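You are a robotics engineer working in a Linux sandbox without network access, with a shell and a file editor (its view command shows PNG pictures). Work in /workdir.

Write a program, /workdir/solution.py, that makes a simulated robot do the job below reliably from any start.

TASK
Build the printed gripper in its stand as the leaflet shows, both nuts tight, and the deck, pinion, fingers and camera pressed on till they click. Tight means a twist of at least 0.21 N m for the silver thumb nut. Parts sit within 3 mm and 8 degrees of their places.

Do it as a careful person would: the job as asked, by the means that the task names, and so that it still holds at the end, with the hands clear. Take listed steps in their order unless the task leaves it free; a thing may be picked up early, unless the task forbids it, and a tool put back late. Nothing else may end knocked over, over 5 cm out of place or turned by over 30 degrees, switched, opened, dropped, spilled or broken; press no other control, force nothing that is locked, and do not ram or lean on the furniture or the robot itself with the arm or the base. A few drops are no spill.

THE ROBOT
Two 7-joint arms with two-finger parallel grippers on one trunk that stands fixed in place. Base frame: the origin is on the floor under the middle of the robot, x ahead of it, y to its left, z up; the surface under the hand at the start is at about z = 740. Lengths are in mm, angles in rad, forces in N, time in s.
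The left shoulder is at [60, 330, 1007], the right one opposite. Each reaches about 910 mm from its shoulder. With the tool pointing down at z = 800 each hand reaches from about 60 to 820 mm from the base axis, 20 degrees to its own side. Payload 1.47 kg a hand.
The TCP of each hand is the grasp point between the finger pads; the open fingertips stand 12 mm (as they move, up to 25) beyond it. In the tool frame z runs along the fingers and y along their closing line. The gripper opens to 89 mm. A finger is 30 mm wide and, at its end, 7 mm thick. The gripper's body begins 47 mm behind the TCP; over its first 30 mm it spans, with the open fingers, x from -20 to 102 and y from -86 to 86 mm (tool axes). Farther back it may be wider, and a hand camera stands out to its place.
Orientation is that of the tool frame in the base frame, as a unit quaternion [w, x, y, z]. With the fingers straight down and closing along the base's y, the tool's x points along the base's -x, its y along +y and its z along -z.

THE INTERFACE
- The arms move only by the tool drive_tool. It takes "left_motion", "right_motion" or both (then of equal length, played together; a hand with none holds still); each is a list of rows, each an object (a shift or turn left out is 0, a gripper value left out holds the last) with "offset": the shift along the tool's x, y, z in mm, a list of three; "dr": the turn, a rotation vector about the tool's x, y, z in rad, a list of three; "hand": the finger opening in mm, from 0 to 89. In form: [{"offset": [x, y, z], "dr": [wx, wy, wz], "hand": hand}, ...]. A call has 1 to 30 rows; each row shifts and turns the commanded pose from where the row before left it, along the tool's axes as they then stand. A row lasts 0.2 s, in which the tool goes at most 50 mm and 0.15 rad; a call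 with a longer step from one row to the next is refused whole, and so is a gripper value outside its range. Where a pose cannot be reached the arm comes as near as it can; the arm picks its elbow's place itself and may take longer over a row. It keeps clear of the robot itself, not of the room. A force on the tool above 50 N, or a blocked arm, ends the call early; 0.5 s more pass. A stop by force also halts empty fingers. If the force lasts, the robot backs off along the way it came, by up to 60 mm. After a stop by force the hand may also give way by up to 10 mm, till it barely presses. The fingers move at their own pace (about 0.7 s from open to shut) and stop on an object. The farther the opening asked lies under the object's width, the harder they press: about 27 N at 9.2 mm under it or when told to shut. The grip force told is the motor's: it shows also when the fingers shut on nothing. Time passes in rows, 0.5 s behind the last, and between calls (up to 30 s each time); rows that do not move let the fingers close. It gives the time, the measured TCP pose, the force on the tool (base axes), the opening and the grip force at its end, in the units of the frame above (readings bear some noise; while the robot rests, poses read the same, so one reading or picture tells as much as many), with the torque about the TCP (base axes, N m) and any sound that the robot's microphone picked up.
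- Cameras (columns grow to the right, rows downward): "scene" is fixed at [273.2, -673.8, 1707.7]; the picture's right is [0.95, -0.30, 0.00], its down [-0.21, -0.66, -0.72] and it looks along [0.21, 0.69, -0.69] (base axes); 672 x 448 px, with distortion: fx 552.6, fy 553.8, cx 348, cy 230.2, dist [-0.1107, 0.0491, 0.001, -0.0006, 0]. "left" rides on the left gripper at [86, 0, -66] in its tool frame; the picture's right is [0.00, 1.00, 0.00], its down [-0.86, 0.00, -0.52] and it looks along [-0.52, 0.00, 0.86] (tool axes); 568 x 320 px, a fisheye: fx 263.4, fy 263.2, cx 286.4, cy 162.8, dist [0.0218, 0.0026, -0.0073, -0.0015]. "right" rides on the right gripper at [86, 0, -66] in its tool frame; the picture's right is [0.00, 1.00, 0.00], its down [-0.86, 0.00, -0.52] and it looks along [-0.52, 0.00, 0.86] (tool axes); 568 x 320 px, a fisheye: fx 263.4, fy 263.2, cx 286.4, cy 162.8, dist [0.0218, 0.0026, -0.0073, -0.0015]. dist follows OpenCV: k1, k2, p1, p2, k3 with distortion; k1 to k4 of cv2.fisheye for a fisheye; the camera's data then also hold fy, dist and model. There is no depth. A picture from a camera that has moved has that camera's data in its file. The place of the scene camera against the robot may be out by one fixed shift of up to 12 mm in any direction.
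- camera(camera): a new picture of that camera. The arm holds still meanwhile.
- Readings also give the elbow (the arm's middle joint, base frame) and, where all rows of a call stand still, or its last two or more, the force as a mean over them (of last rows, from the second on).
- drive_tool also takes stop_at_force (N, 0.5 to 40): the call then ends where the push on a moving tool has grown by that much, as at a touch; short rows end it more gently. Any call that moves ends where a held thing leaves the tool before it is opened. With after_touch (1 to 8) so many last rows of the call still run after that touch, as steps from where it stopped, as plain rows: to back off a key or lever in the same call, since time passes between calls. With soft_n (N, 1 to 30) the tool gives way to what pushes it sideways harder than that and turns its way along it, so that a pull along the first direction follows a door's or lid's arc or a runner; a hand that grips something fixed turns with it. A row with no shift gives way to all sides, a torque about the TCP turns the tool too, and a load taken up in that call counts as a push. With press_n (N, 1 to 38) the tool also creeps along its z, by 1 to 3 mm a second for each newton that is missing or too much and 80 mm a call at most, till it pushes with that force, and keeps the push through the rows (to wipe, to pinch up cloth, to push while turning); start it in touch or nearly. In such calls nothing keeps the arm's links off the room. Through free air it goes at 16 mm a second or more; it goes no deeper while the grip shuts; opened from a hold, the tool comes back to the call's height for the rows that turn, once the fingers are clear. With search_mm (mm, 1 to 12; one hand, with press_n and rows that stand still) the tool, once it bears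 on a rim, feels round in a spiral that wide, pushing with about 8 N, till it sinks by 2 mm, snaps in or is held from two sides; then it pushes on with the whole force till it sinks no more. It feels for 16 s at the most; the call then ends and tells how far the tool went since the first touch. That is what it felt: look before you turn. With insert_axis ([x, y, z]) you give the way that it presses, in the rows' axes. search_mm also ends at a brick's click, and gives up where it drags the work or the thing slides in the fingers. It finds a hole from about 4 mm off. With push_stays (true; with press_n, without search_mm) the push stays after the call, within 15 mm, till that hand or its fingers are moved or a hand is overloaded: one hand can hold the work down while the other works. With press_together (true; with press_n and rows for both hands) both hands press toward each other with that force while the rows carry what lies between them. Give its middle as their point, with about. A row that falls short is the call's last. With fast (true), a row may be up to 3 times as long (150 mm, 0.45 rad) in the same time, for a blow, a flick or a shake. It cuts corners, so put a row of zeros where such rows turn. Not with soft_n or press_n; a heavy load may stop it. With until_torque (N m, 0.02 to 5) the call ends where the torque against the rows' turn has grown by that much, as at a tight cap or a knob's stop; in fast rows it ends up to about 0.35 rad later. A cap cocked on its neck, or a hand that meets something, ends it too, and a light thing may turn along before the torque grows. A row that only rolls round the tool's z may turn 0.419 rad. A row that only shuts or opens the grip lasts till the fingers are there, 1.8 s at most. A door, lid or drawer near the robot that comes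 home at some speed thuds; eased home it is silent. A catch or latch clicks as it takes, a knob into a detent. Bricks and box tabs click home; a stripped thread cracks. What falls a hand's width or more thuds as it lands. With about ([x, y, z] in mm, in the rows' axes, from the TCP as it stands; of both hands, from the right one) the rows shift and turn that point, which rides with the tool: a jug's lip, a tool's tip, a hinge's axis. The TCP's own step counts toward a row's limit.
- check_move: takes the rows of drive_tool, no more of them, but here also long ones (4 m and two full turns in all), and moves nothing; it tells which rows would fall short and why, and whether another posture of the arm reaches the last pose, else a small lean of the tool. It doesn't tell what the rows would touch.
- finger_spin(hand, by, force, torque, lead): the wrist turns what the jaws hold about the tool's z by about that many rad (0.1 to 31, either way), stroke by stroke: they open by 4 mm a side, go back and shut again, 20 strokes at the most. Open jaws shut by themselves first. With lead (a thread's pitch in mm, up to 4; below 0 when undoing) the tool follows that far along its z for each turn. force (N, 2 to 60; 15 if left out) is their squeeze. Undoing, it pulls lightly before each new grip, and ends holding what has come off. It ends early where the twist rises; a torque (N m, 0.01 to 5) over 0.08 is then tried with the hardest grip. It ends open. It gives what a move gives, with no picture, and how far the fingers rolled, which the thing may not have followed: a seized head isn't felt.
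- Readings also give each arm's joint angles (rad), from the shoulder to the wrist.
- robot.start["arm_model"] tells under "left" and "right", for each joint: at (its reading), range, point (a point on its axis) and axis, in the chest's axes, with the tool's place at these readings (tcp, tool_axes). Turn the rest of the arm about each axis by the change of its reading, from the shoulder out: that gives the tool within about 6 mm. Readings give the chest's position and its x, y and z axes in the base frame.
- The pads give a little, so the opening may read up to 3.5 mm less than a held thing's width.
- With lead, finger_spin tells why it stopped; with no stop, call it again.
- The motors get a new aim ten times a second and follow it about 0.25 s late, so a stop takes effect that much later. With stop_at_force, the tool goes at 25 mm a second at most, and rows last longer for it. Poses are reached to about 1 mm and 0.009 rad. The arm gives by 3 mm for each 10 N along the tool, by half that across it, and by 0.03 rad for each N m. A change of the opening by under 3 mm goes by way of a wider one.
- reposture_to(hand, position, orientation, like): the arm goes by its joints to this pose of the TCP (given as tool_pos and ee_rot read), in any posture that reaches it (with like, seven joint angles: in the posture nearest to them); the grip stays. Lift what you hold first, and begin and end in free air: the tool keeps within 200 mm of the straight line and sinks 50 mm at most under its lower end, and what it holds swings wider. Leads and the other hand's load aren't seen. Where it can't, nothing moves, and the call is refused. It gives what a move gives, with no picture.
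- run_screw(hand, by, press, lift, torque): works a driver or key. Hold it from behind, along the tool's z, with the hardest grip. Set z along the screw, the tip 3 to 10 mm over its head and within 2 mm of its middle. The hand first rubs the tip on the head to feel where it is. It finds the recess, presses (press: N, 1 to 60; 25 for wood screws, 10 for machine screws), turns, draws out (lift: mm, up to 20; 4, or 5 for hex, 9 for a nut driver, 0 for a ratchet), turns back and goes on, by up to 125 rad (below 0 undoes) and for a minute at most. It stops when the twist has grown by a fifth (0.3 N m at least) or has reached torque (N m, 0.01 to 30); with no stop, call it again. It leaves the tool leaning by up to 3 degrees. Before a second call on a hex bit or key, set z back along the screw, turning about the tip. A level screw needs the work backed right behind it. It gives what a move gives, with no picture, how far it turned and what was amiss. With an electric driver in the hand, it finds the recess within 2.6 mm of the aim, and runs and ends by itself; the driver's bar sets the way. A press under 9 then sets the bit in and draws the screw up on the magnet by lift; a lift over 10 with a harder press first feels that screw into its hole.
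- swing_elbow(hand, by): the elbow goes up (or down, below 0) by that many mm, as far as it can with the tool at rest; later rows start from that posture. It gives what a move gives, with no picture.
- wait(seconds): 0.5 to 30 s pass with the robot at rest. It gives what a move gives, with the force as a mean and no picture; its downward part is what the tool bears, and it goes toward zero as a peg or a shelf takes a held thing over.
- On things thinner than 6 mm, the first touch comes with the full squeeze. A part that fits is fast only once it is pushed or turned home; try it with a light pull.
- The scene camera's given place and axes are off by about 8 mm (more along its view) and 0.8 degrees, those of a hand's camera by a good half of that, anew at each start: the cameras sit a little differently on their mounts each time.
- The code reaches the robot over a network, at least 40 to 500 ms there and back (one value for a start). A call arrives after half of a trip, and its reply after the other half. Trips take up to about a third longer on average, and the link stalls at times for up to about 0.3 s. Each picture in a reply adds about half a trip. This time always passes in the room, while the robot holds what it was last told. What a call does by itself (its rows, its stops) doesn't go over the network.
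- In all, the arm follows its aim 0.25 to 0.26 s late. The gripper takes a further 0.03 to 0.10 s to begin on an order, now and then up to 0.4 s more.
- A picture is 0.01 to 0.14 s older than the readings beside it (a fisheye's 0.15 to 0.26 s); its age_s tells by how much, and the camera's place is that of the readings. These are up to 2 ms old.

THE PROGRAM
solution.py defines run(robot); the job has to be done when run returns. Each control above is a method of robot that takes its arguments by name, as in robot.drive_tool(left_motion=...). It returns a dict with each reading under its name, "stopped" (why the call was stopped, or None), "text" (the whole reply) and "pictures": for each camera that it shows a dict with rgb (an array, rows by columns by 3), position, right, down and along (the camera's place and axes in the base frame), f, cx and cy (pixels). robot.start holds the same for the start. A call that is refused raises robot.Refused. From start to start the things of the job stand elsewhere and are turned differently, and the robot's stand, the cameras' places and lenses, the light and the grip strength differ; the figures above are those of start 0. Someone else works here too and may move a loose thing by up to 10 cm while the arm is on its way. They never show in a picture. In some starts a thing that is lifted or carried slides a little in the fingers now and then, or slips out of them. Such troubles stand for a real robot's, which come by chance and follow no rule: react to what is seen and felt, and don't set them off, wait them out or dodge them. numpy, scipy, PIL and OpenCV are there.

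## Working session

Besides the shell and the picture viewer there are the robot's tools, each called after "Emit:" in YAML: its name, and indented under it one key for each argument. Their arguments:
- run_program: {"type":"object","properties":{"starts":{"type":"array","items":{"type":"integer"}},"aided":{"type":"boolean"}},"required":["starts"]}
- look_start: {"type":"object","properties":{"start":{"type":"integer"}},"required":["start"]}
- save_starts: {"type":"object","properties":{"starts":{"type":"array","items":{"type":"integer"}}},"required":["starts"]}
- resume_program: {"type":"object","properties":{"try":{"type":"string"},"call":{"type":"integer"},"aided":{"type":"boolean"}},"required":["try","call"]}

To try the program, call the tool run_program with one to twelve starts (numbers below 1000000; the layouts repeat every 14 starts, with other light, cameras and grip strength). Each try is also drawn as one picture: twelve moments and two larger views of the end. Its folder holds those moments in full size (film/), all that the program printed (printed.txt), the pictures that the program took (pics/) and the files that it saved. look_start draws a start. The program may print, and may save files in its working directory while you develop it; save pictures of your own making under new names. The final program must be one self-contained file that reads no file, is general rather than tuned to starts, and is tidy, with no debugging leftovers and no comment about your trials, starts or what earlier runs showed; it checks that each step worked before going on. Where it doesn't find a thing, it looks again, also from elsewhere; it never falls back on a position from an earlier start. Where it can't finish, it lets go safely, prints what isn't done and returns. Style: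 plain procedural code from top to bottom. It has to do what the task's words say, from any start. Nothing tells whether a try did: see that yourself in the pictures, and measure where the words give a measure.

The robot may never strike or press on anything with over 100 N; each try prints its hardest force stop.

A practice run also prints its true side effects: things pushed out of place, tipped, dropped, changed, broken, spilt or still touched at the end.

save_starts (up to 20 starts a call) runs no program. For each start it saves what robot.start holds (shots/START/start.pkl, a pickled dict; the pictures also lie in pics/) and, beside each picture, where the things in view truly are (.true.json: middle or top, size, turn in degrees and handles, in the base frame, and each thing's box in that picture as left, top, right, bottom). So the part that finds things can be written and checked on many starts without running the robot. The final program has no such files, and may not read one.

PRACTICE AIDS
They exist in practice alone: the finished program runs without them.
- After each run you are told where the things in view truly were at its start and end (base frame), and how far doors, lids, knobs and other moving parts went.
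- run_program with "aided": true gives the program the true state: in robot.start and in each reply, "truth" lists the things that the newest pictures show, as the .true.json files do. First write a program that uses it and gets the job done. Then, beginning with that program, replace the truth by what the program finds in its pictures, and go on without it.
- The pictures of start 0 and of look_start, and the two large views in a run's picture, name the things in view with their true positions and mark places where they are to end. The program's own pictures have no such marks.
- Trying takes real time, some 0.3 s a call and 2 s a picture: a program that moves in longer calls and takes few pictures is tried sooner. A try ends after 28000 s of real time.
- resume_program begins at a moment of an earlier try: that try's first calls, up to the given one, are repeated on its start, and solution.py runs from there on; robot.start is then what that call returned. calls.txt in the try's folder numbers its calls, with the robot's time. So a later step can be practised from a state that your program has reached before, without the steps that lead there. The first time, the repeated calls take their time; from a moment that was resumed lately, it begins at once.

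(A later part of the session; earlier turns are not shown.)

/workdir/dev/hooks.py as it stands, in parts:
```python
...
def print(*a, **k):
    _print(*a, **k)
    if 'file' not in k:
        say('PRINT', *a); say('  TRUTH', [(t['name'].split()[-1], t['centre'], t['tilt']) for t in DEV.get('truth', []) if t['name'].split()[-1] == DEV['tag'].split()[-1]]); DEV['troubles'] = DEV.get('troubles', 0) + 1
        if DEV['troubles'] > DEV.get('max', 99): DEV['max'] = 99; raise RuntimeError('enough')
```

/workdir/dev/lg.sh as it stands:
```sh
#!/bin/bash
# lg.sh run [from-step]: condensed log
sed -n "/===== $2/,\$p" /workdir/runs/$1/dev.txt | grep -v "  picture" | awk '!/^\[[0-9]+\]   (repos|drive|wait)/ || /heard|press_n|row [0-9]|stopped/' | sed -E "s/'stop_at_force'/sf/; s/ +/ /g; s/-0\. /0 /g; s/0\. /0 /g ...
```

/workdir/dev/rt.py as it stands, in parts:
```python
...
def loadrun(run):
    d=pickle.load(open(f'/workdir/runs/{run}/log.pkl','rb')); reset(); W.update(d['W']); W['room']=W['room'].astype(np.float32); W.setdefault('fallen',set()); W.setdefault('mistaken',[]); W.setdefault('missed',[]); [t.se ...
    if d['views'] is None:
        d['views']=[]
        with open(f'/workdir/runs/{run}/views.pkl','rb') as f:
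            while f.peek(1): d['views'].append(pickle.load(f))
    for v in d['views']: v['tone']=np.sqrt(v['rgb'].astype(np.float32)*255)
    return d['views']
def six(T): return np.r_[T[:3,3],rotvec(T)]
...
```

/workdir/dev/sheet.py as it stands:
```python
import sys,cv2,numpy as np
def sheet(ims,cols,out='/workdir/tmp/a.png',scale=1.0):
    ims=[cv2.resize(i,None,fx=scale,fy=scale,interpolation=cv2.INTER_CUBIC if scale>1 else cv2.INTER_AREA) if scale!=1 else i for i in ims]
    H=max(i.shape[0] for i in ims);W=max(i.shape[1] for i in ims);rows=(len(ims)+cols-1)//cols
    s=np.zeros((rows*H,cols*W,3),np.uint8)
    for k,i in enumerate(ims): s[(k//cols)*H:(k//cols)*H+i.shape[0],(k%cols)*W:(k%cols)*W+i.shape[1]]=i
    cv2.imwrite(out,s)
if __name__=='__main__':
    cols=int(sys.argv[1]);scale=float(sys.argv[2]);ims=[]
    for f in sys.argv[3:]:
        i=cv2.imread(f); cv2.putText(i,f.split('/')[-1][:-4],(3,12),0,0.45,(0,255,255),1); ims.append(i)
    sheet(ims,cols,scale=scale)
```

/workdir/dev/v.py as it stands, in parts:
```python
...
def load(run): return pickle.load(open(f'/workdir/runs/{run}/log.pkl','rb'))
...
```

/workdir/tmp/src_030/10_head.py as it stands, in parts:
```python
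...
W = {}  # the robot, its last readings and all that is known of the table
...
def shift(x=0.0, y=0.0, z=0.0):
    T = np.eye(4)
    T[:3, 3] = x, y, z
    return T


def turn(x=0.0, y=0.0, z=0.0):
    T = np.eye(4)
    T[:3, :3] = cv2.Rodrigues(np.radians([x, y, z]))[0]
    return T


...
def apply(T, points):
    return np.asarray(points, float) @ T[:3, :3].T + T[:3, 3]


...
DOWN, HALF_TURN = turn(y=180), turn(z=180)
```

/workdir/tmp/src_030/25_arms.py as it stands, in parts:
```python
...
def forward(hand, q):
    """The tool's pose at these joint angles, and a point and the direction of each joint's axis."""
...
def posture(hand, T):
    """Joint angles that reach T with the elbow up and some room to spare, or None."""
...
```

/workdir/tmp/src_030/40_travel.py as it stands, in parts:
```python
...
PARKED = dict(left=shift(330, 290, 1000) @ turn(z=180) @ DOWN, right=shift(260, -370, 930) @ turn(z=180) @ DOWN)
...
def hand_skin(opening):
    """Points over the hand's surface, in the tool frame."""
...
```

Emit:
run_program:
  starts: [112,50,51,52,53,54,55]
  aided: true

```text
start 112: the program ran to its end; ended at 1277 s after 635 calls; force stops 0; side effects: none; picture: runs/030_start112/film.png
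truly, at the start (base frame, mm): motor case middle [453.0, 391.0, 764.0], turned 92.0 degrees; stepper motor middle [681.0, 47.0, 770.0], turned -40.0 degrees; deck cover middle [756.0, 124.0, 756.0], turned -88.0 degrees; camera mast middle [766.0, -107.0, 773.0], turned -78.0 degrees; driver board middle [509.0, -21.0, 746.0], turned -180.0 degrees; toothed rack middle [559.0, 35.0, 759.0], turned 11.0 degrees; rubber tip middle [431.0, 187.0, 752.0], turned 28.0 degrees; toothed rack middle [486.0, 84.0, 759.0], turned 2.0 degrees; rubber tip middle [502.0, 270.0, 752.0], turned -103.0 degrees; slide deck middle [708.0, 379.0, 755.0], turned -84.0 degrees; pinion middle [429.0, 294.0, 751.0], turned 73.0 degrees; wrist camera middle [424.0, 98.0, 753.0], turned -171.0 degrees; gripper finger middle [569.0, 297.0, 769.0], turned -104.0 degrees; silver thumb nut middle [567.0, -14.0, 751.0], turned 158.0 degrees; gripper finger middle [408.0, -95.0, 769.0], turned -45.0 degrees; silver thumb nut middle [683.0, 112.0, 751.0], turned -18.0 degrees
truly, at the end (base frame, mm): motor case middle [605.0, 140.0, 772.0], turned -90.0 degrees; deck cover middle [605.0, 140.0, 811.0], turned 91.0 degrees; camera mast middle [567.0, 139.0, 823.0], turned -87.0 degrees; driver board middle [641.0, 140.0, 813.0], turned -90.0 degrees; rubber tip middle [607.0, 159.0, 868.0], turned -89.0 degrees; toothed rack middle [621.0, 130.0, 815.0], turned -90.0 degrees; rubber tip middle [603.0, 120.0, 868.0], turned 91.0 degrees; slide deck middle [603.0, 140.0, 805.0], turned -90.0 degrees; pinion middle [605.0, 139.0, 807.0], turned 148.0 degrees; wrist camera middle [567.0, 139.0, 856.0], turned -111.0 degrees; gripper finger middle [613.0, 112.0, 847.0], turned -89.0 degrees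; silver thumb nut middle [605.0, 214.0, 825.0], turned -163.0 degrees; gripper finger middle [597.0, 167.0, 847.0], turned 91.0 degrees; silver thumb nut middle [606.0, 66.0, 825.0], turned -43.0 degrees; brown mailer left front ear middle [486.0, -484.0, 741.0], turned to -0.0 degrees (shut 90.0, open 0.0); address label middle [576.0, -285.0, 815.0], turned -90.0 degrees
truly, parts that move: brown mailer left front ear turns from 90 (shut) to 0 (open) degrees: -0 at the start, -0 to -0 on the way, -0 at the end
cover: the cover slipped out of the fingers
undone []

start 50: the program ran to its end; ended at 1577 s after 789 calls; force stops 0; side effects: none; picture: runs/030_start50/film.png
truly, at the start (base frame, mm): motor case middle [525.0, 357.0, 764.0], turned -149.0 degrees; stepper motor middle [530.0, 289.0, 770.0], turned -9.0 degrees; deck cover middle [784.0, 215.0, 756.0], turned -91.0 degrees; camera mast middle [712.0, -78.0, 773.0], turned -115.0 degrees; driver board middle [734.0, 71.0, 746.0], turned 40.0 degrees; toothed rack middle [455.0, 448.0, 759.0], turned 12.0 degrees; rubber tip middle [701.0, 240.0, 752.0], turned 61.0 degrees; toothed rack middle [601.0, 383.0, 759.0], turned -122.0 degrees; rubber tip middle [339.0, 109.0, 752.0], turned 118.0 degrees; slide deck middle [753.0, 411.0, 755.0], turned -102.0 degrees; pinion middle [658.0, 549.0, 751.0], turned -118.0 degrees; wrist camera middle [706.0, 170.0, 753.0], turned -90.0 degrees; gripper finger middle [424.0, 214.0, 769.0], turned 176.0 degrees; silver thumb nut middle [531.0, -66.0, 751.0], turned -85.0 degrees; gripper finger middle [612.0, 85.0, 769.0], turned 75.0 degrees; silver thumb nut middle [615.0, 135.0, 751.0], turned 0.0 degrees
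truly, at the end (base frame, mm): motor case middle [605.0, 240.0, 772.0], turned -90.0 degrees; stepper motor middle [606.0, 241.0, 783.0], turned -90.0 degrees; deck cover middle [606.0, 240.0, 811.0], turned -90.0 degrees; camera mast middle [567.0, 240.0, 823.0], turned -90.0 degrees; driver board middle [641.0, 240.0, 813.0], turned -90.0 degrees; rubber tip middle [603.0, 222.0, 868.0], turned 90.0 degrees; rubber tip middle [608.0, 260.0, 868.0], turned 89.0 degrees; slide deck middle [603.0, 240.0, 805.0], turned -90.0 degrees; pinion middle [606.0, 241.0, 807.0], turned 0.0 degrees; wrist camera middle [567.0, 240.0, 856.0], turned -57.0 degrees; gripper finger middle [597.0, 267.0, 847.0], turned 90.0 degrees; silver thumb nut middle [605.0, 314.0, 825.0], turned 4.0 degrees; gripper finger middle [614.0, 214.0, 847.0], turned -91.0 degrees; silver thumb nut middle [605.0, 166.0, 825.0], turned 8.0 degrees; brown mailer left front ear middle [486.0, -384.0, 741.0], turned to -0.0 degrees (shut 90.0, open 0.0); brown mailer front wall middle [485.0, -500.0, 741.0], turned to 0.0 degrees (shut 90.0, open 0.0)
truly, parts that move: brown mailer left front ear turns from 90 (shut) to 0 (open) degrees: -0 at the start, -0 to -0 on the way, -0 at the end; brown mailer front wall turns from 90 (shut) to 0 (open) degrees: 0 at the start, 0 to 0 on the way, 0 at the end
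cover: dropped on purpose
left tip: dropped on purpose
undone []

start 51: the program ran to its end; ended at 856 s after 523 calls; force stops 0; side effects: none; picture: runs/030_start51/film.png
truly, at the start (base frame, mm): motor case middle [562.0, 345.0, 764.0], turned 14.0 degrees; stepper motor middle [396.0, 30.0, 770.0], turned 8.0 degrees; deck cover middle [766.0, 210.0, 756.0], turned -94.0 degrees; camera mast middle [756.0, -121.0, 773.0], turned -76.0 degrees; driver board middle [652.0, 256.0, 746.0], turned 123.0 degrees; toothed rack middle [501.0, 378.0, 759.0], turned -81.0 degrees; rubber tip middle [507.0, 246.0, 752.0], turned 6.0 degrees; toothed rack middle [431.0, 270.0, 759.0], turned 142.0 degrees; rubber tip middle [505.0, 78.0, 752.0], turned 93.0 degrees; slide deck middle [726.0, 434.0, 755.0], turned 19.0 degrees; pinion middle [427.0, 197.0, 751.0], turned -146.0 degrees; wrist camera middle [688.0, 156.0, 753.0], turned 61.0 degrees; gripper finger middle [781.0, -221.0, 769.0], turned 14.0 degrees; silver thumb nut middle [439.0, 105.0, 751.0], turned -126.0 degrees; gripper finger middle [324.0, 67.0, 769.0], turned -144.0 degrees; silver thumb nut middle [518.0, 167.0, 751.0], turned 57.0 degrees
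truly, at the end (base frame, mm): motor case middle [605.0, 140.0, 772.0], turned -90.0 degrees; stepper motor middle [606.0, 140.0, 783.0], turned 179.0 degrees; deck cover middle [766.0, 210.0, 756.0], turned -94.0 degrees; camera mast middle [756.0, -121.0, 773.0], turned -76.0 degrees; driver board middle [491.0, 1.0, 746.0], turned 120.0 degrees; toothed rack middle [501.0, 378.0, 759.0], turned -81.0 degrees; rubber tip middle [507.0, 246.0, 752.0], turned 6.0 degrees; toothed rack middle [431.0, 270.0, 759.0], turned 142.0 degrees; rubber tip middle [505.0, 78.0, 752.0], turned 93.0 degrees; slide deck middle [603.0, 140.0, 805.0], turned -90.0 degrees; pinion middle [553.0, 162.0, 755.0], turned 7.0 degrees; wrist camera middle [688.0, 156.0, 753.0], turned 61.0 degrees; gripper finger middle [781.0, -221.0, 769.0], turned 14.0 degrees; silver thumb nut middle [439.0, 105.0, 751.0], turned -126.0 degrees; gripper finger middle [324.0, 67.0, 769.0], turned -144.0 degrees; silver thumb nut middle [410.0, -40.0, 751.0], turned 55.0 degrees
pinion: dropped on purpose
pinion: the pinion is not as it was
pinion: the fingers did not get hold of the pinion
pinion: the fingers did not get hold of the pinion
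pinion: the pinion is not as it was
pinion: the fingers did not get hold of the pinion
pinion: the fingers did not get hold of the pinion
FAILED the pinion could not be put in
undone ['pinion', 'back rack', 'front rack', 'cover', 'right nut', 'left nut', 'right finger', 'left finger', 'right tip', 'left tip', 'board', 'mast', 'camera']

start 52: the program ran to its end; ended at 422 s after 294 calls; force stops 0; side effects: gr rack1 is still touched; picture: runs/030_start52/film.png
truly, at the start (base frame, mm): motor case middle [541.0, 462.0, 764.0], turned -28.0 degrees; stepper motor middle [653.0, 350.0, 770.0], turned 150.0 degrees; deck cover middle [750.0, 199.0, 756.0], turned -74.0 degrees; camera mast middle [690.0, -62.0, 773.0], turned -85.0 degrees; driver board middle [624.0, -60.0, 746.0], turned -74.0 degrees; toothed rack middle [385.0, 202.0, 759.0], turned -32.0 degrees; rubber tip middle [625.0, 17.0, 752.0], turned -145.0 degrees; toothed rack middle [506.0, 224.0, 759.0], turned 173.0 degrees; rubber tip middle [390.0, 125.0, 752.0], turned 83.0 degrees; slide deck middle [748.0, 430.0, 755.0], turned -89.0 degrees; pinion middle [554.0, 537.0, 751.0], turned 78.0 degrees; wrist camera middle [549.0, 147.0, 753.0], turned -33.0 degrees; gripper finger middle [773.0, 59.0, 769.0], turned -170.0 degrees; silver thumb nut middle [562.0, 24.0, 751.0], turned -87.0 degrees; gripper finger middle [441.0, -26.0, 769.0], turned 131.0 degrees; silver thumb nut middle [803.0, -42.0, 751.0], turned -24.0 degrees
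truly, at the end (base frame, mm): motor case middle [605.0, 240.0, 772.0], turned -90.0 degrees; deck cover middle [750.0, 199.0, 756.0], turned -74.0 degrees; camera mast middle [690.0, -62.0, 773.0], turned -85.0 degrees; driver board middle [624.0, -60.0, 746.0], turned -74.0 degrees; toothed rack middle [622.0, 230.0, 815.0], turned -90.0 degrees; rubber tip middle [625.0, 17.0, 752.0], turned -145.0 degrees; toothed rack middle [580.0, 107.0, 820.0], turned 66.0 degrees; rubber tip middle [390.0, 125.0, 752.0], turned 83.0 degrees; slide deck middle [603.0, 240.0, 805.0], turned -90.0 degrees; pinion middle [605.0, 240.0, 807.0], turned 178.0 degrees; wrist camera middle [548.0, 145.0, 753.0], turned -35.0 degrees; gripper finger middle [773.0, 59.0, 769.0], turned -170.0 degrees; silver thumb nut middle [562.0, 24.0, 751.0], turned -87.0 degrees; gripper finger middle [441.0, -26.0, 769.0], turned 131.0 degrees; silver thumb nut middle [803.0, -42.0, 751.0], turned -24.0 degrees; cover rest middle [750.0, 199.0, 747.0], turned -74.0 degrees
back rack: dropped on purpose
front rack: reposture_to was refused: it found no way there; nothing moved
front rack: reposture_to was refused: it found no way there; nothing moved
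front rack: reposture_to was refused: it found no way there; nothing moved
front rack: reposture_to was refused: it found no way there; nothing moved
front rack: reposture_to was refused: it found no way there; nothing moved
front rack: reposture_to was refused: it found no way there; nothing moved
front rack: reposture_to was refused: it found no way there; nothing moved
FAILED the front rack could not be put in
  ~~~~~~~~^^^^^^^^^^^
  File "solution.py", line 239, in command
    raise Refusal(f"{name} was refused: {refusal}")
<run_path>.Refusal: reposture_to was refused: it found no way there; nothing moved

start 53: the program ran to its end; ended at 916 s after 523 calls; force stops 0; side effects: none; picture: runs/030_start53/film.png
truly, at the start (base frame, mm): motor case middle [546.0, 182.0, 764.0], turned 97.0 degrees; stepper motor middle [638.0, 251.0, 770.0], turned 158.0 degrees; deck cover middle [799.0, 101.0, 756.0], turned -106.0 degrees; camera mast middle [835.0, -139.0, 773.0], turned -106.0 degrees; driver board middle [435.0, 10.0, 746.0], turned 133.0 degrees; toothed rack middle [389.0, 416.0, 759.0], turned 178.0 degrees; rubber tip middle [555.0, 110.0, 752.0], turned 176.0 degrees; toothed rack middle [652.0, 30.0, 759.0], turned 24.0 degrees; rubber tip middle [601.0, -26.0, 752.0], turned 21.0 degrees; slide deck middle [780.0, 296.0, 755.0], turned 83.0 degrees; pinion middle [682.0, 381.0, 751.0], turned -91.0 degrees; wrist camera middle [570.0, -160.0, 753.0], turned -110.0 degrees; gripper finger middle [749.0, -131.0, 769.0], turned 59.0 degrees; silver thumb nut middle [717.0, 21.0, 751.0], turned 162.0 degrees; gripper finger middle [542.0, 18.0, 769.0], turned 68.0 degrees; silver thumb nut middle [647.0, -130.0, 751.0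], turned 113.0 degrees
truly, at the end (base frame, mm): motor case middle [655.0, 140.0, 772.0], turned -90.0 degrees; stepper motor middle [656.0, 140.0, 783.0], turned -90.0 degrees; deck cover middle [366.0, 162.0, 742.0], turned -118.0 degrees; camera mast middle [835.0, -139.0, 773.0], turned -106.0 degrees; driver board middle [435.0, 10.0, 746.0], turned 133.0 degrees; toothed rack middle [389.0, 416.0, 759.0], turned 178.0 degrees; rubber tip middle [546.0, 111.0, 752.0], turned -159.0 degrees; toothed rack middle [489.0, -80.0, 759.0], turned 30.0 degrees; rubber tip middle [601.0, -26.0, 752.0], turned 21.0 degrees; slide deck middle [591.0, 126.0, 778.0], turned -94.0 degrees; pinion middle [682.0, 381.0, 751.0], turned -91.0 degrees; wrist camera middle [570.0, -160.0, 753.0], turned -110.0 degrees; gripper finger middle [749.0, -131.0, 769.0], turned 59.0 degrees; silver thumb nut middle [469.0, 101.0, 751.0], turned 159.0 degrees; gripper finger middle [542.0, 18.0, 769.0], turned 68.0 degrees; silver thumb nut middle [647.0, -130.0, 751.0], turned 113.0 degrees
deck: dropped on purpose
deck: no deck was seen
deck: no deck was seen
deck: no deck was seen
deck: no deck was seen
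deck: no deck was seen
deck: no deck was seen
FAILED the deck could not be put in
undone ['deck', 'pinion', 'back rack', 'front rack', 'cover', 'right nut', 'left nut', 'right finger', 'left finger', 'right tip', 'left tip', 'board', 'mast', 'camera']

start 54: the program ran to its end; ended at 2117 s after 1214 calls; force stops 0; side effects: none; picture: runs/030_start54/film.png
truly, at the start (base frame, mm): motor case middle [501.0, 310.0, 764.0], turned 65.0 degrees; stepper motor middle [375.0, 402.0, 770.0], turned 77.0 degrees; deck cover middle [720.0, 97.0, 756.0], turned -84.0 degrees; camera mast middle [719.0, -101.0, 773.0], turned -103.0 degrees; driver board middle [538.0, -116.0, 746.0], turned 119.0 degrees; toothed rack middle [563.0, 398.0, 759.0], turned -134.0 degrees; rubber tip middle [473.0, 82.0, 752.0], turned -22.0 degrees; toothed rack middle [459.0, 191.0, 759.0], turned -11.0 degrees; rubber tip middle [408.0, 55.0, 752.0], turned 65.0 degrees; slide deck middle [755.0, 377.0, 755.0], turned -84.0 degrees; pinion middle [779.0, 243.0, 751.0], turned -106.0 degrees; wrist camera middle [534.0, 32.0, 753.0], turned 36.0 degrees; gripper finger middle [732.0, -204.0, 769.0], turned 179.0 degrees; silver thumb nut middle [538.0, 230.0, 751.0], turned -10.0 degrees; gripper finger middle [475.0, -203.0, 769.0], turned 67.0 degrees; silver thumb nut middle [651.0, 239.0, 751.0], turned -152.0 degrees
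truly, at the end (base frame, mm): deck cover middle [605.0, 140.0, 811.0], turned 90.0 degrees; camera mast middle [567.0, 140.0, 823.0], turned 180.0 degrees; driver board middle [448.0, 21.0, 746.0], turned -90.0 degrees; rubber tip middle [603.0, 121.0, 868.0], turned 88.0 degrees; rubber tip middle [608.0, 159.0, 868.0], turned 91.0 degrees; slide deck middle [603.0, 140.0, 805.0], turned -90.0 degrees; pinion middle [605.0, 140.0, 807.0], turned 178.0 degrees; wrist camera middle [567.0, 140.0, 856.0], turned 34.0 degrees; gripper finger middle [598.0, 168.0, 847.0], turned 91.0 degrees; silver thumb nut middle [605.0, 66.0, 825.0], turned 24.0 degrees; gripper finger middle [613.0, 113.0, 847.0], turned -91.0 degrees; silver thumb nut middle [606.0, 214.0, 825.0], turned -30.0 degrees; brown mailer left front ear middle [486.0, -484.0, 741.0], turned to -0.0 degrees (shut 90.0, open 0.0); address label middle [576.0, -285.0, 815.0], turned -90.0 degrees; brown mailer left inner wall middle [575.0, -406.0, 741.0], turned to 0.0 degrees (shut 90.0, open 0.0); brown mailer front wall middle [485.0, -600.0, 741.0], turned to 0.0 degrees (shut 90.0, open 0.0)
truly, parts that move: brown mailer left front ear turns from 90 (shut) to 0 (open) degrees: -0 at the start, -0 to -0 on the way, -0 at the end; brown mailer left inner wall turns from 90 (shut) to 0 (open) degrees: 0 at the start, 0 to 0 on the way, 0 at the end; brown mailer front wall turns from 90 (shut) to 0 (open) degrees: 0 at the start, 0 to 0 on the way, 0 at the end
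motor: dropped on purpose
cover: the cover slipped out of the fingers
board: dropped on purpose
board: the board is not as it was
board: the board could not be taken
board: the board could not be taken
board: the board could not be taken
board: the board is not as it was
board: the board could not be taken
FAILED the board could not be put in
mast: dropped on purpose
undone ['board']

start 55: the program ran to its end; ended at 1459 s after 820 calls; force stops 0; side effects: none; picture: runs/030_start55/film.png
truly, at the start (base frame, mm): motor case middle [599.0, 379.0, 764.0], turned 57.0 degrees; stepper motor middle [547.0, 156.0, 770.0], turned -28.0 degrees; deck cover middle [824.0, 70.0, 756.0], turned -80.0 degrees; camera mast middle [711.0, 33.0, 773.0], turned -119.0 degrees; driver board middle [737.0, -73.0, 746.0], turned -127.0 degrees; toothed rack middle [670.0, 454.0, 759.0], turned -162.0 degrees; rubber tip middle [483.0, 204.0, 752.0], turned -49.0 degrees; toothed rack middle [613.0, 469.0, 759.0], turned 104.0 degrees; rubber tip middle [617.0, 300.0, 752.0], turned -137.0 degrees; slide deck middle [814.0, 404.0, 755.0], turned -100.0 degrees; pinion middle [521.0, 306.0, 751.0], turned 85.0 degrees; wrist camera middle [798.0, -147.0, 753.0], turned -76.0 degrees; gripper finger middle [432.0, 316.0, 769.0], turned 104.0 degrees; silver thumb nut middle [636.0, 29.0, 751.0], turned -20.0 degrees; gripper finger middle [605.0, 86.0, 769.0], turned 27.0 degrees; silver thumb nut middle [556.0, 217.0, 751.0], turned -94.0 degrees
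truly, at the end (base frame, mm): motor case middle [655.0, 190.0, 772.0], turned -90.0 degrees; deck cover middle [469.0, 19.0, 824.0], turned -55.0 degrees; camera mast middle [711.0, 33.0, 773.0], turned -119.0 degrees; driver board middle [737.0, -73.0, 746.0], turned -127.0 degrees; toothed rack middle [671.0, 181.0, 815.0], turned -91.0 degrees; toothed rack middle [639.0, 200.0, 815.0], turned 90.0 degrees; rubber tip middle [617.0, 300.0, 752.0], turned -137.0 degrees; slide deck middle [652.0, 190.0, 805.0], turned -90.0 degrees; pinion middle [655.0, 190.0, 807.0], turned 0.0 degrees; wrist camera middle [798.0, -147.0, 753.0], turned -76.0 degrees; gripper finger middle [432.0, 316.0, 769.0], turned 104.0 degrees; silver thumb nut middle [636.0, 29.0, 751.0], turned -20.0 degrees; gripper finger middle [605.0, 86.0, 769.0], turned 27.0 degrees; silver thumb nut middle [556.0, 217.0, 751.0], turned -94.0 degrees; brown mailer left front ear middle [536.0, -434.0, 741.0], turned to -0.0 degrees (shut 90.0, open 0.0); brown mailer front wall middle [535.0, -550.0, 741.0], turned to 0.0 degrees (shut 90.0, open 0.0)
truly, parts that move: brown mailer left front ear turns from 90 (shut) to 0 (open) degrees: -0 at the start, -0 to -0 on the way, -0 at the end; brown mailer front wall turns from 90 (shut) to 0 (open) degrees: 0 at the start, 0 to 0 on the way, 0 at the end
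case: the cover slipped out of the fingers
motor: the motor is not as it was
motor: the motor slipped out of the fingers
cover: dropped on purpose
cover: no cover was seen
cover: the cover is not as it was
cover: the cover is not as it was
cover: the cover is not as it was
cover: the cover is not as it was
cover: the cover is not as it was
FAILED the cover could not be put in
undone ['cover', 'right nut', 'left nut', 'right finger', 'left finger', 'right tip', 'left tip', 'board', 'mast', 'camera']
```

```bash
cd /workdir; grep -n "=====" runs/030_start52/dev.txt | tail -3; dev/lg.sh 030_start52 "front rack" 260 | head -50; tail -12 runs/030_start52/calls.txt | cut -c1-260
```

```text
123:[134] ===== pinion
163:[173] ===== back rack
252:[272] ===== front rack
[272] ===== front rack
[272] plan_fetch rack 1s ('right', 'tilt', 60, 'w', np.float64(11.7), 'to', array([470., 80.]), 'lean', 0)
[277] inspect rack 0.68 [596. 100.] lean 90 moved 1.2
[283] LOST reposture_to reposture_to was refused: it found no way there; nothing moved None [331.1, 289.7, 999.2] [568.9, 135.2, 843.9] 420.7
[283] LOST reposture_to reposture_to was refused: it found no way there; nothing moved None [331.1, 289.7, 999.2] [568.9, 135.2, 843.9] 420.7
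[283] LOST reposture_to reposture_to was refused: it found no way there; nothing moved None [331.1, 289.7, 999.2] [568.9, 135.2, 843.9] 420.7
[283] LOST reposture_to reposture_to was refused: it found no way there; nothing moved None [331.1, 289.7, 999.2] [568.9, 135.2, 843.9] 420.7
[283] PRINT front rack: reposture_to was refused: it found no way there; nothing moved
[283] TRUTH [('rack', [622.0, 230.0, 815.0], 0), ('rack', [580.0, 107.0, 820.0], 90)]
[283] LOST reposture_to reposture_to was refused: it found no way there; nothing moved None [331.1, 289.7, 999.2] [568.9, 135.2, 843.9] 420.7
[283] PRINT front rack: reposture_to was refused: it found no way there; nothing moved
[283] TRUTH [('rack', [622.0, 230.0, 815.0], 0), ('rack', [580.0, 107.0, 820.0], 90)]
[283] LOST reposture_to reposture_to was refused: it found no way there; nothing moved None [331.1, 289.7, 999.2] [568.9, 135.2, 843.9] 420.7
[283] PRINT front rack: reposture_to was refused: it found no way there; nothing moved
[283] TRUTH [('rack', [622.0, 230.0, 815.0], 0), ('rack', [580.0, 107.0, 820.0], 90)]
[283] LOST reposture_to reposture_to was refused: it found no way there; nothing moved None [331.1, 289.7, 999.2] [568.9, 135.2, 843.9] 420.7
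[283] PRINT front rack: reposture_to was refused: it found no way there; nothing moved
[283] TRUTH [('rack', [622.0, 230.0, 815.0], 0), ('rack', [580.0, 107.0, 820.0], 90)]
[283] LOST reposture_to reposture_to was refused: it found no way there; nothing moved None [331.1, 289.7, 999.2] [568.9, 135.2, 843.9] 420.7
[283] PRINT front rack: reposture_to was refused: it found no way there; nothing moved
[283] TRUTH [('rack', [622.0, 230.0, 815.0], 0), ('rack', [580.0, 107.0, 820.0], 90)]
[283] LOST reposture_to reposture_to was refused: it found no way there; nothing moved None [331.1, 289.7, 999.2] [568.9, 135.2, 843.9] 420.7
[283] PRINT front rack: reposture_to was refused: it found no way there; nothing moved
[283] TRUTH [('rack', [622.0, 230.0, 815.0], 0), ('rack', [580.0, 107.0, 820.0], 90)]
[283] LOST reposture_to reposture_to was refused: it found no way there; nothing moved None [331.1, 289.7, 999.2] [568.9, 135.2, 843.9] 420.7
[283] PRINT front rack: reposture_to was refused: it found no way there; nothing moved
[283] TRUTH [('rack', [622.0, 230.0, 815.0], 0), ('rack', [580.0, 107.0, 820.0], 90)]
[283] PRINT FAILED the front rack could not be put in
[283] TRUTH [('rack', [622.0, 230.0, 815.0], 0), ('rack', [580.0, 107.0, 820.0], 90)]
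[283] LOST reposture_to reposture_to was refused: it found no way there; nothing moved None [331.1, 289.7, 999.2] [568.9, 135.2, 843.9] 420.7
[283] Traceback (most recent call last):
 File "solution.py", line 2213, in run
 try: build_step(*step)
 ~~~~~~~~~~^^^^^^^
 File "solution.py", line 2038, in build_step
 raise Trouble(f"the {name} could not be put in")
<run_path>.Trouble: the front rack could not be put in

During handling of the above exception, another exception occurred:

Traceback (most recent call last):
 File "solution.py", line 237, in command
 W["read"] = getattr(W["robot"], name)(**arguments)
 ~~~~~~~~~~~~~~~~~~~~~~~~~^^^^^^^^^^^^^
Refused: it found no way there; nothing moved
272 396.7 s camera
273 403.7 s drive_tool
274 406.0 s reposture_to
275 409.5 s reposture_to
276 410.6 s wait
277 410.7 s camera
278 411.7 s drive_tool
279 416.3 s drive_tool
280 417.3 s drive_tool
281 418.4 s wait
282 418.4 s camera
283 420.7 s drive_tool
```

View /workdir/runs/030_start52/film.png

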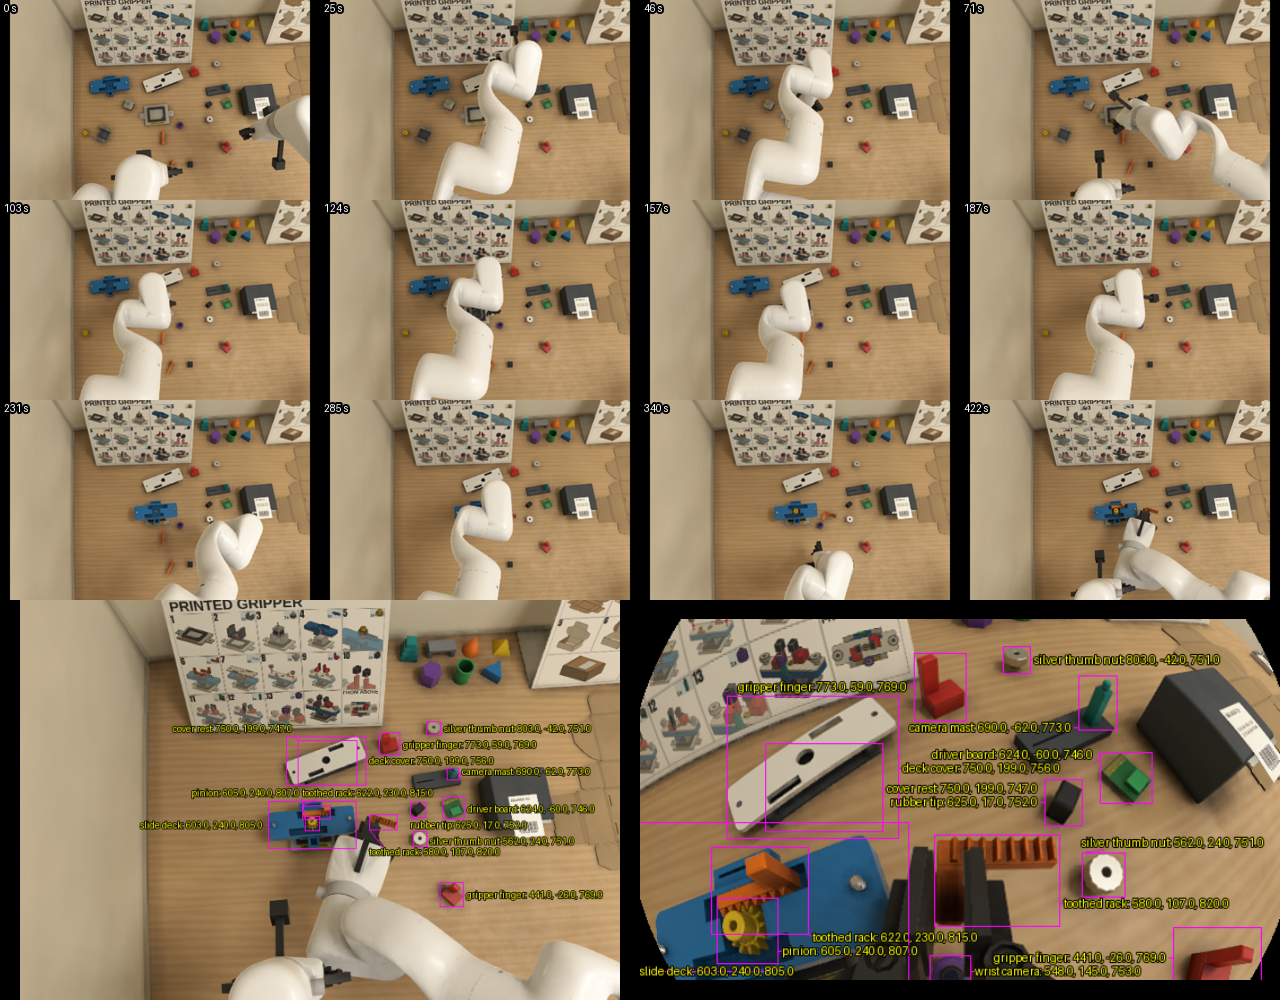

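```bash
cd /workdir/dev; cat > q8.py <<'E'
from rt import *
V=loadrun('030_start52'); v=V[-1]; W['read']=pickle.load(open('/workdir/shots/0/start.pkl','rb'))
T=v['tool'].copy(); print(six(T))
for P in (PARKED['left'], shift(260,330,1000)@turn(z=180)@DOWN, shift(240,350,1000)@turn(z=180)@DOWN, shift(240,350,950)@turn(z=180)@DOWN):
  ql=posture('left',P); pl=forward('left',ql)[1]; print('park',P[:3,3],ql.round(2),pl[[3,5,6]].round().tolist())
  for z in (T[2,3],843.9):
    U=T.copy(); U[2,3]=z; q=posture('right',U); p=forward('right',q)[1]
    hs=apply(P,hand_skin(89))
    print(z,p[[3,5,6]].round().tolist(),'to hand',spatial.distance.cdist(p[[3,5,6]],hs).min(1).round(),'to arm',spatial.distance.cdist(p[[3,5,6]],pl[[3,5,6]]).min(1).round())
print(W['wall'],W['stand'][:3,3])
E
python3 q8.py; cd ..; dev/lg.sh 030_start51 pinion 230 | grep -v "^\[[0-9]*\] picture\|TRUTH" | head -40
```

```text
[568.89 134.91 770.32 143.07 -30.21  82.92]
park [ 330.  290. 1000.] [ 0.15 -0.73  0.    2.56  0.    1.31  0.15] [[-93.0, 353.0, 1261.0], [254.0, 301.0, 1247.0], [329.0, 290.0, 1150.0]]
770.3226440708652 [[209.0, -96.0, 1116.0], [370.0, 157.0, 933.0], [450.0, 187.0, 845.0]] to hand [316. 101. 184.] to arm [406. 257. 344.]
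843.9 [[197.0, -112.0, 1156.0], [366.0, 155.0, 1002.0], [450.0, 187.0, 918.0]] to hand [342.  65. 135.] to arm [423. 204. 281.]
park [ 260.  330. 1000.] [ 0.   -1.03  0.    2.7   0.    1.47 -0.  ] [[-165.0, 330.0, 1202.0], [184.0, 330.0, 1247.0], [260.0, 330.0, 1150.0]]
770.3226440708652 [[209.0, -96.0, 1116.0], [370.0, 157.0, 933.0], [450.0, 187.0, 845.0]] to hand [337. 163. 243.] to arm [431. 298. 387.]
843.9 [[197.0, -112.0, 1156.0], [366.0, 155.0, 1002.0], [450.0, 187.0, 918.0]] to hand [362. 134. 208.] to arm [447. 253. 332.]
park [ 240.  350. 1000.] [-0.11 -1.12  0.    2.73  0.    1.53 -0.11] [[-179.0, 304.0, 1183.0], [164.0, 342.0, 1247.0], [240.0, 350.0, 1150.0]]
770.3226440708652 [[209.0, -96.0, 1116.0], [370.0, 157.0, 933.0], [450.0, 187.0, 845.0]] to hand [355. 190. 266.] to arm [449. 318. 404.]
843.9 [[197.0, -112.0, 1156.0], [366.0, 155.0, 1002.0], [450.0, 187.0, 918.0]] to hand [379. 161. 229.] to arm [464. 275. 352.]
park [240. 350. 950.] [-0.11 -1.15  0.    2.88  0.    1.41 -0.11] [[-184.0, 303.0, 1175.0], [164.0, 342.0, 1197.0], [240.0, 350.0, 1100.0]]
770.3226440708652 [[209.0, -96.0, 1116.0], [370.0, 157.0, 933.0], [450.0, 187.0, 845.0]] to hand [364. 168. 242.] to arm [447. 286. 368.]
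843.9 [[197.0, -112.0, 1156.0], [366.0, 155.0, 1002.0], [450.0, 187.0, 918.0]] to hand [393. 155. 202.] to arm [457. 252. 322.]
586.0 [603.83 239.91 740.73]
[169] ===== pinion
[173] inspect pinion 0.76 [428. 196.] lean 0 moved 0.1
[182] line_up [ 0.7 0.1 -0.1]
[183] DROP pinion
[185] PRINT pinion: dropped on purpose
[220] found 1s [('cover', [767.0, 209.0], 0, 0.8), ('board', [473.0, -10.0], 90, 0.79), ('rack', [502.0, 377.0], 0, 0.77), ('tip', [507.0, 245.0], 0, 0.75), ('tip', [505.0, 77.0], 0, 0.73), ('finger', [781.0, -223.0], 0, 0.72), ('
[230] study pinion 4s 0.46 [551. 175. 752.] lean 116 TRUE [([551.0, 172.0, 755.0], 21)]
[230] plan_fetch pinion 22s ('left', 'tilt', 0, 'w', np.float64(29.103056893251928), 'to', array([395., -8.]), 'lean', 116)
[234] PRINT pinion: the pinion is not as it was
[269] found 1s [('cover', [767.0, 209.0], 0, 0.79), ('finger', [324.0, 67.0], 0, 0.77), ('block', [747.0, -91.0], 0, 0.73), ('rack', [501.0, 377.0], 0, 0.72), ('tip', [507.0, 245.0], 0, 0.72), ('tip', [505.0, 77.0], 0, 0.71), ('fi
[279] study pinion 4s 0.47 [553. 167. 752.] lean 116 TRUE [([551.0, 172.0, 755.0], 21)]
[279] plan_fetch pinion 34s None
[279] plan_fetch nut 0s ('left', 'tilt', 0, 'w', 28, 'to', array([410., -40.]), 'lean', 0)
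[283] inspect nut 0.63 [518. 166.] lean 0 moved 0.3
[294] drive l n=12 {sf: 3} [409.7, -39.6, 769.5] F [0.4, 0.4, -0.6] M [-0.03, -0.01, -0.03] w 27.2 24.5 row 10: TOUCH 
[296] plan_fetch pinion 5s ('left', 'tilt', 31, 'w', np.float64(14.506217782649102), 'to', array([520., -80.]), 'lean', 90)
[300] inspect pinion 0.45 [556. 180.] lean 116 moved 3.4
[305] PRINT pinion: the fingers did not get hold of the pinion
[340] found 1s [('cover', [767.0, 209.0], 0, 0.79), ('board', [474.0, -10.0], 90, 0.78), ('tip', [505.0, 77.0], 0, 0.76), ('rack', [502.0, 377.0], 0, 0.76), ('finger', [781.0, -223.0], 0, 0.74), ('tip', [507.0, 245.0], 0, 0.7), ('
[350] study pinion 5s 0.46 [549. 167. 752.] lean 116 TRUE [([550.0, 169.0, 755.0], 19)]
[350] plan_fetch pinion 2s ('left', 'tilt', 4, 'w', np.float64(16.2), 'to', array([539., -75.]), 'lean', 90)
[354] inspect pinion 0.51 [559. 167.] lean 116 moved 0.4
[359] PRINT pinion: the fingers did not get hold of the pinion
[394] found 1s [('cover', [767.0, 209.0], 0, 0.79), ('tip', [505.0, 77.0], 0, 0.75), ('finger', [324.0, 66.0], 0, 0.75), ('nut', [410.0, -41.0], 0, 0.73), ('block', [747.0, -91.0], 0, 0.72), ('nut', [439.0, 104.0], 0, 0.7), ('tip'
[404] study pinion 4s 0.48 [557. 167. 751.] lean 180 TRUE [([554.0, 168.0, 755.0], 25)]
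[404] plan_fetch pinion 4s ('left', 'tilt', 30, 'w', np.float64(24.425506225207393), 'to', array([521., -85.]), 'lean', 90)
[408] PRINT pinion: the pinion is not as it was
[443] found 1s [('cover', [767.0, 209.0], 0, 0.81), ('board', [473.0, -10.0], 90, 0.77), ('rack', [502.0, 377.0], 0, 0.75), ('tip', [505.0, 77.0], 0, 0.75), ('finger', [781.0, -223.0], 0, 0.74), ('tip', [507.0, 245.0], 0, 0.74), (
[453] study pinion 4s 0.46 [557. 167. 751.] lean 180 TRUE [([554.0, 168.0, 755.0], 25)]
[453] plan_fetch pinion 3s ('left', 'tilt', 30, 'w', np.float64(24.425506225207393), 'to', array([521., -85.]), 'lean', 90)
[457] inspect pinion 0.45 [555. 168.] lean 180 moved 2.7
[462] PRINT pinion: the fingers did not get hold of the pinion
[497] found 1s [('cover', [767.0, 209.0], 0, 0.81), ('finger', [324.0, 67.0], 0, 0.75), ('tip', [505.0, 77.0], 0, 0.72), ('block', [747.0, -91.0], 0, 0.72), ('rack', [501.0, 377.0], 0, 0.71), ('nut', [410.0, -41.0], 0, 0.71), ('nu
[507] study pinion 4s 0.46 [555. 163. 751.] lean 180 TRUE [([553.0, 165.0, 755.0], 23)]
[507] plan_fetch pinion 3s ('left', 'tilt', 30, 'w', np.float64(27.800000000000004), 'to', array([521., -85.]), 'lean', 90)
[511] inspect pinion 0.49 [552. 165.] lean 180 moved 3.9
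[515] SLIDE IN pinion False 8 tilt 30
[516] PRINT pinion: the fingers did not get hold of the pinion
[516] PRINT FAILED the pinion could not be put in
[523] PRINT undone ['pinion', 'back rack', 'front rack', 'cover', 'right nut', 'left nut', 'right finger', 'left finger', 'right tip', 'left tip', 'board', 'mast', 'camera']
```

```bash
cd /workdir; dev/lg.sh 030_start54 board 200 | grep -v "^\[[0-9]*\] picture" | head -40; echo; dev/lg.sh 030_start55 cover 220 | grep -v "^\[[0-9]*\] picture" | head -32; echo;  dev/lg.sh 030_start53 deck 220 | grep -v "^\[[0-9]*\] picture" | head -16
```

```text
[612] ===== board
[617] inspect board 0.76 [ 520 -126.] lean 90 moved 1.3
[624] LOST reposture_to reposture_to was refused: it found no way there; nothing moved None [329.6, 291.6, 998.6] [520.3, -124.0, 833.5] 1303.7
[645] line_up [-0.2 0.3 0.2]
[646] DROP board
[648] PRINT board: dropped on purpose
[648] TRUTH [('board', [660.0, 95.0, 748.0], 94)]
[683] found 3s [('mast', [721.0, -102.0], 0, 0.66), ('camera', [535.0, 31.0], 0, 0.65), ('block', [728.0, -71.0], 0, 0.65), ('board', [659.0, 116.0], 90, 0.3)] missing []
[691] study board 2s 0.36 [661. 94. 746.] lean 90 TRUE [([660.0, 95.0, 748.0], 94)]
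[691] plan_fetch board 1s ('left', 'tilt', 0, 'w', np.float64(22.0), 'to', array([430., 20.]), 'lean', 90)
[696] PRINT board: the board is not as it was
[696] TRUTH [('board', [660.0, 95.0, 748.0], 94)]
[732] found 3s [('block', [728.0, -70.0], 0, 0.68), ('mast', [720.0, -101.0], 0, 0.67), ('camera', [535.0, 31.0], 0, 0.64), ('board', [687.0, 97.0], 90, 0.3)] missing []
[740] study board 2s 0.34 [662. 95. 746.] lean 90 TRUE [([660.0, 95.0, 748.0], 94)]
[740] plan_fetch board 1s ('left', 'tilt', 0, 'w', np.float64(35.8), 'to', array([470., 20.]), 'lean', 90)
[758] drive l n=12 {sf: 3} [455.0, 20.5, 764.6] F [-0.2, 0.7, 0.6] M [-0.03, 0.0, -0.01] w 36.1 24.4 row 9: TOUCH 
[765] inspect board 0.48 [428. 20.] lean 90 moved 42.0
[769] inspect board 0.48 [428. 21.] lean 90 moved 0.9
[773] inspect board 0.5 [428. 21.] lean 90 moved 0.1
[777] inspect board 0.5 [428. 21.] lean 90 moved 0.1
[781] inspect board 0.47 [428. 21.] lean 90 moved 0.2
[785] inspect board 0.46 [428. 21.] lean 90 moved 0.0
[789] inspect board 0.47 [428. 21.] lean 90 moved 0.1
[789] PRINT board: the board could not be taken
[789] TRUTH [('board', [448.0, 21.0, 746.0], 90)]
[823] found 2s [('camera', [535.0, 31.0], 0, 0.65), ('mast', [721.0, -101.0], 0, 0.65), ('block', [728.0, -70.0], 0, 0.61), ('board', [448.0, 1.0], 90, 0.3)] missing []
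[828] inspect board 0.45 [428. 20.] lean 90 moved 27.8
[832] inspect board 0.49 [428. 21.] lean 90 moved 1.1
[836] inspect board 0.48 [428. 21.] lean 90 moved 0.3
[840] inspect board 0.48 [428. 21.] lean 90 moved 0.0
[844] inspect board 0.46 [428. 21.] lean 90 moved 0.2
[848] inspect board 0.48 [428. 21.] lean 90 moved 0.3
[852] inspect board 0.48 [428. 21.] lean 90 moved 0.3
[856] inspect board 0.48 [428. 21.] lean 90 moved 0.1
[856] PRINT board: the board could not be taken
[856] TRUTH [('board', [448.0, 21.0, 746.0], 90)]
[890] found 3s [('mast', [720.0, -101.0], 0, 0.7), ('block', [728.0, -70.0], 0, 0.69), ('camera', [535.0, 31.0], 0, 0.65), ('board', [429.0, 20.0], 90, 0.32)] missing []
[895] inspect board 0.48 [428. 21.] lean 90 moved 1.2
[899] inspect board 0.48 [428. 21.] lean 90 moved 0.2
[903] inspect board 0.49 [428. 21.] lean 90 moved 0.3

[420] ===== cover
[424] inspect cover 0.77 [469. -1.] lean 0 moved 0.3
[433] line_up [ 0.9 0.3 -0.1]
[434] DROP cover
[436] PRINT cover: dropped on purpose
[436] TRUTH [('cover', [620.0, 110.0, 809.0], 17)]
[471] found 15s [('block', [726.0, 63.0], 0, 0.72), ('tip', [483.0, 205.0], 0, 0.7), ('mast', [711.0, 34.0], 0, 0.67), ('finger', [432.0, 318.0], 0, 0.66), ('tip', [617.0, 302.0], 0, 0.64), ('camera', [799.0, -147.0], 0,
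[490] find_fallen 64s [(np.float64(0.71), array([620., 112., 809.]), 'lean', 165)] TRUE [([620.0, 110.0, 809.0], 17)]
[490] plan_fetch cover 3s ('left', 'tilt', 34, 'w', np.float64(54.0), 'to', array([469., 22.]), 'lean', 90)
[494] inspect cover 0.88 [620 112.] lean 164 moved 0.4
[501] is_caught False 0 [('left_force', [-0.3, 0.5, -0.6]), ('left_mean force', [-0.14, 0.01, -0.18]), ('left_finger_force', 24.8)]
[506] SLID cover [0 0 1.1 0 0 0 ]
[508] drive l n=12 {sf: 3} [460.2, 34.7, 841.2] F [0.1, 1.1, 0.7] M [-0.06, -0.01, -0.01] w 54.1 24.8 row 10: TOUCH 
[521] study cover 2s 0.03 [469. 30 743.] lean 0 TRUE [([469.0, 19.0, 824.0], 90)]
[521] PRINT cover: no cover was seen
[521] TRUTH [('cover', [469.0, 19.0, 824.0], 90)]
[556] found 5s [('board', [754.0, -84.0], 90, 0.77), ('tip', [483.0, 205.0], 0, 0.7), ('block', [726.0, 63.0], 0, 0.7), ('mast', [711.0, 34.0], 0, 0.66), ('finger', [432.0, 318.0], 0, 0.66), ('tip', [617.0, 302.0], 0, 0.
[575] find_fallen 47s [(np.float64(0.45), array([729., 337., 893.]), 'lean', 80)] TRUE [([469.0, 19.0, 824.0], 90)]
[575] plan_fetch cover 5s ('left', 'tilt', 30, 'w', np.float64(7.026735918303774), 'to', array([471., 18.]), 'lean', 80)
[580] PRINT cover: the cover is not as it was
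[580] TRUTH [('cover', [469.0, 19.0, 824.0], 90)]
[612] found 5s [('tip', [483.0, 205.0], 0, 0.73), ('tip', [617.0, 302.0], 0, 0.72), ('block', [727.0, 63.0], 0, 0.7), ('finger', [432.0, 318.0], 0, 0.68), ('mast', [711.0, 34.0], 0, 0.68), ('finger', [605.0, 88.0], 0, 0.
[631] find_fallen 45s [(np.float64(0.43), array([751., 310., 881.]), 'lean', 175)] TRUE [([469.0, 19.0, 824.0], 90)]
[631] plan_fetch cover 2s ('left', 'tilt', 32, 'w', np.float64(54.0), 'to', array([472., 21.]), 'lean', 90)
[636] PRINT cover: the cover is not as it was
[636] TRUTH [('cover', [469.0, 19.0, 824.0], 90)]
[671] found 4s [('board', [754.0, -84.0], 90, 0.76), ('tip', [483.0, 205.0], 0, 0.7), ('block', [726.0, 63.0], 0, 0.7), ('finger', [432.0, 318.0], 0, 0.67), ('nut', [555.0, 219.0], 0, 0.66), ('mast', [711.0, 34.0], 0, 0.
[690] find_fallen 42s [(np.float64(0.43), array([747., 310., 881.]), 'lean', 175)] TRUE [([469.0, 19.0, 824.0], 90)]
[690] plan_fetch cover 2s ('left', 'tilt', 30, 'w', np.float64(54.0), 'to', array([472., 1.]), 'lean', 90)
[695] PRINT cover: the cover is not as it was
[695] TRUTH [('cover', [469.0, 19.0, 824.0], 90)]
[730] found 4s [('tip', [483.0, 205.0], 0, 0.71), ('block', [726.0, 63.0], 0, 0.71), ('nut', [636.0, 31.0], 0, 0.7), ('finger', [605.0, 87.0], 0, 0.68), ('mast', [711.0, 34.0], 0, 0.66), ('finger', [432.0, 318.0], 0, 0.6

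[161] ===== deck
[165] inspect deck 0.81 [778. 296.] lean 0 moved 0.2
[174] line_up [0 0 0.]
[175] DROP deck
[177] PRINT deck: dropped on purpose
[177] TRUTH [('deck', [591.0, 126.0, 778.0], 35)]
[212] found 5s [('rack', [390.0, 416.0], 0, 0.73), ('block', [845.0, -109.0], 0, 0.72), ('nut', [647.0, -131.0], 0, 0.71), ('board', [421.0, -4.0], 90, 0.69), ('mast', [836.0, -140.0], 0, 0.69), ('finger', [749.0, -132.0
[231] find_fallen 31s [] TRUE [([591.0, 126.0, 778.0], 35)]
[231] PRINT deck: no deck was seen
[231] TRUTH [('deck', [591.0, 126.0, 778.0], 35)]
[266] found 7s [('cover', [366.0, 162.0], 0, 0.77), ('block', [845.0, -109.0], 0, 0.74), ('rack', [390.0, 416.0], 0, 0.73), ('nut', [647.0, -131.0], 0, 0.7), ('mast', [836.0, -140.0], 0, 0.67), ('tip', [602.0, -26.0], 0,
[277] study deck 13s 0.15 [602. 121. 755.] lean 0 TRUE [([591.0, 126.0, 778.0], 35)]
[296] find_fallen 34s [] TRUE [([591.0, 126.0, 778.0], 35)]
[296] PRINT deck: no deck was seen
[296] TRUTH [('deck', [591.0, 126.0, 778.0], 35)]
[331] found 3s [('cover', [366.0, 161.0], 0, 0.75), ('rack', [390.0, 416.0], 0, 0.74), ('block', [845.0, -109.0], 0, 0.7), ('mast', [836.0, -140.0], 0, 0.69), ('board', [421.0, -4.0], 90, 0.69), ('finger', [542.0, 17.0],
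```

```bash
cd /workdir/dev; cat vw.py; dev=../runs/030_start54/dev.txt; grep -n "picture" $dev | awk -F'[][]' '$2>=735 && $2<=790' | cut -c1-80
```

```text
"""vw.py run size idx[:kinds] ... : overlay of the things known after each view"""
from rt import *
import sys
V=loadrun(sys.argv[1]); size=int(sys.argv[2]); ims=[]
for a in sys.argv[3:]:
    i,*k=a.split(':'); i=int(i)%len(V); v=V[i]; th=V[i+1]['things'] if i+1<len(V) else W['things']
    if k and k[0].startswith('-'): th=v['things']; k=[k[0][1:]]
    P=[(t['kind'],v['tool']@t['in_hand'] if t['hand']==v['hand'] and v['things'][n].get('hand') else t['pose']) for n,t in enumerate(th) if k and t['kind'] in k[0].split(',')]
    P=[p for p in P if np.linalg.norm(p[1][:3,3]-v['tool'][:3,3])<170]
    ims.append(draw(v,P,size if P else None,others=[]))
sheet(ims,min(len(ims),max(1,1400//ims[0].shape[1])),'/workdir/tmp/o.png')
720:[736]   picture 156:board
723:[740]   picture 157:board
730:[746]   picture 158:board
734:[751]   picture 159:board
738:[756]   picture 160:board
746:[765]   picture 161:board
750:[769]   picture 162:board
754:[773]   picture 163:board
758:[777]   picture 164:board
762:[781]   picture 165:board
766:[785]   picture 166:board
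770:[789]   picture 167:board
```

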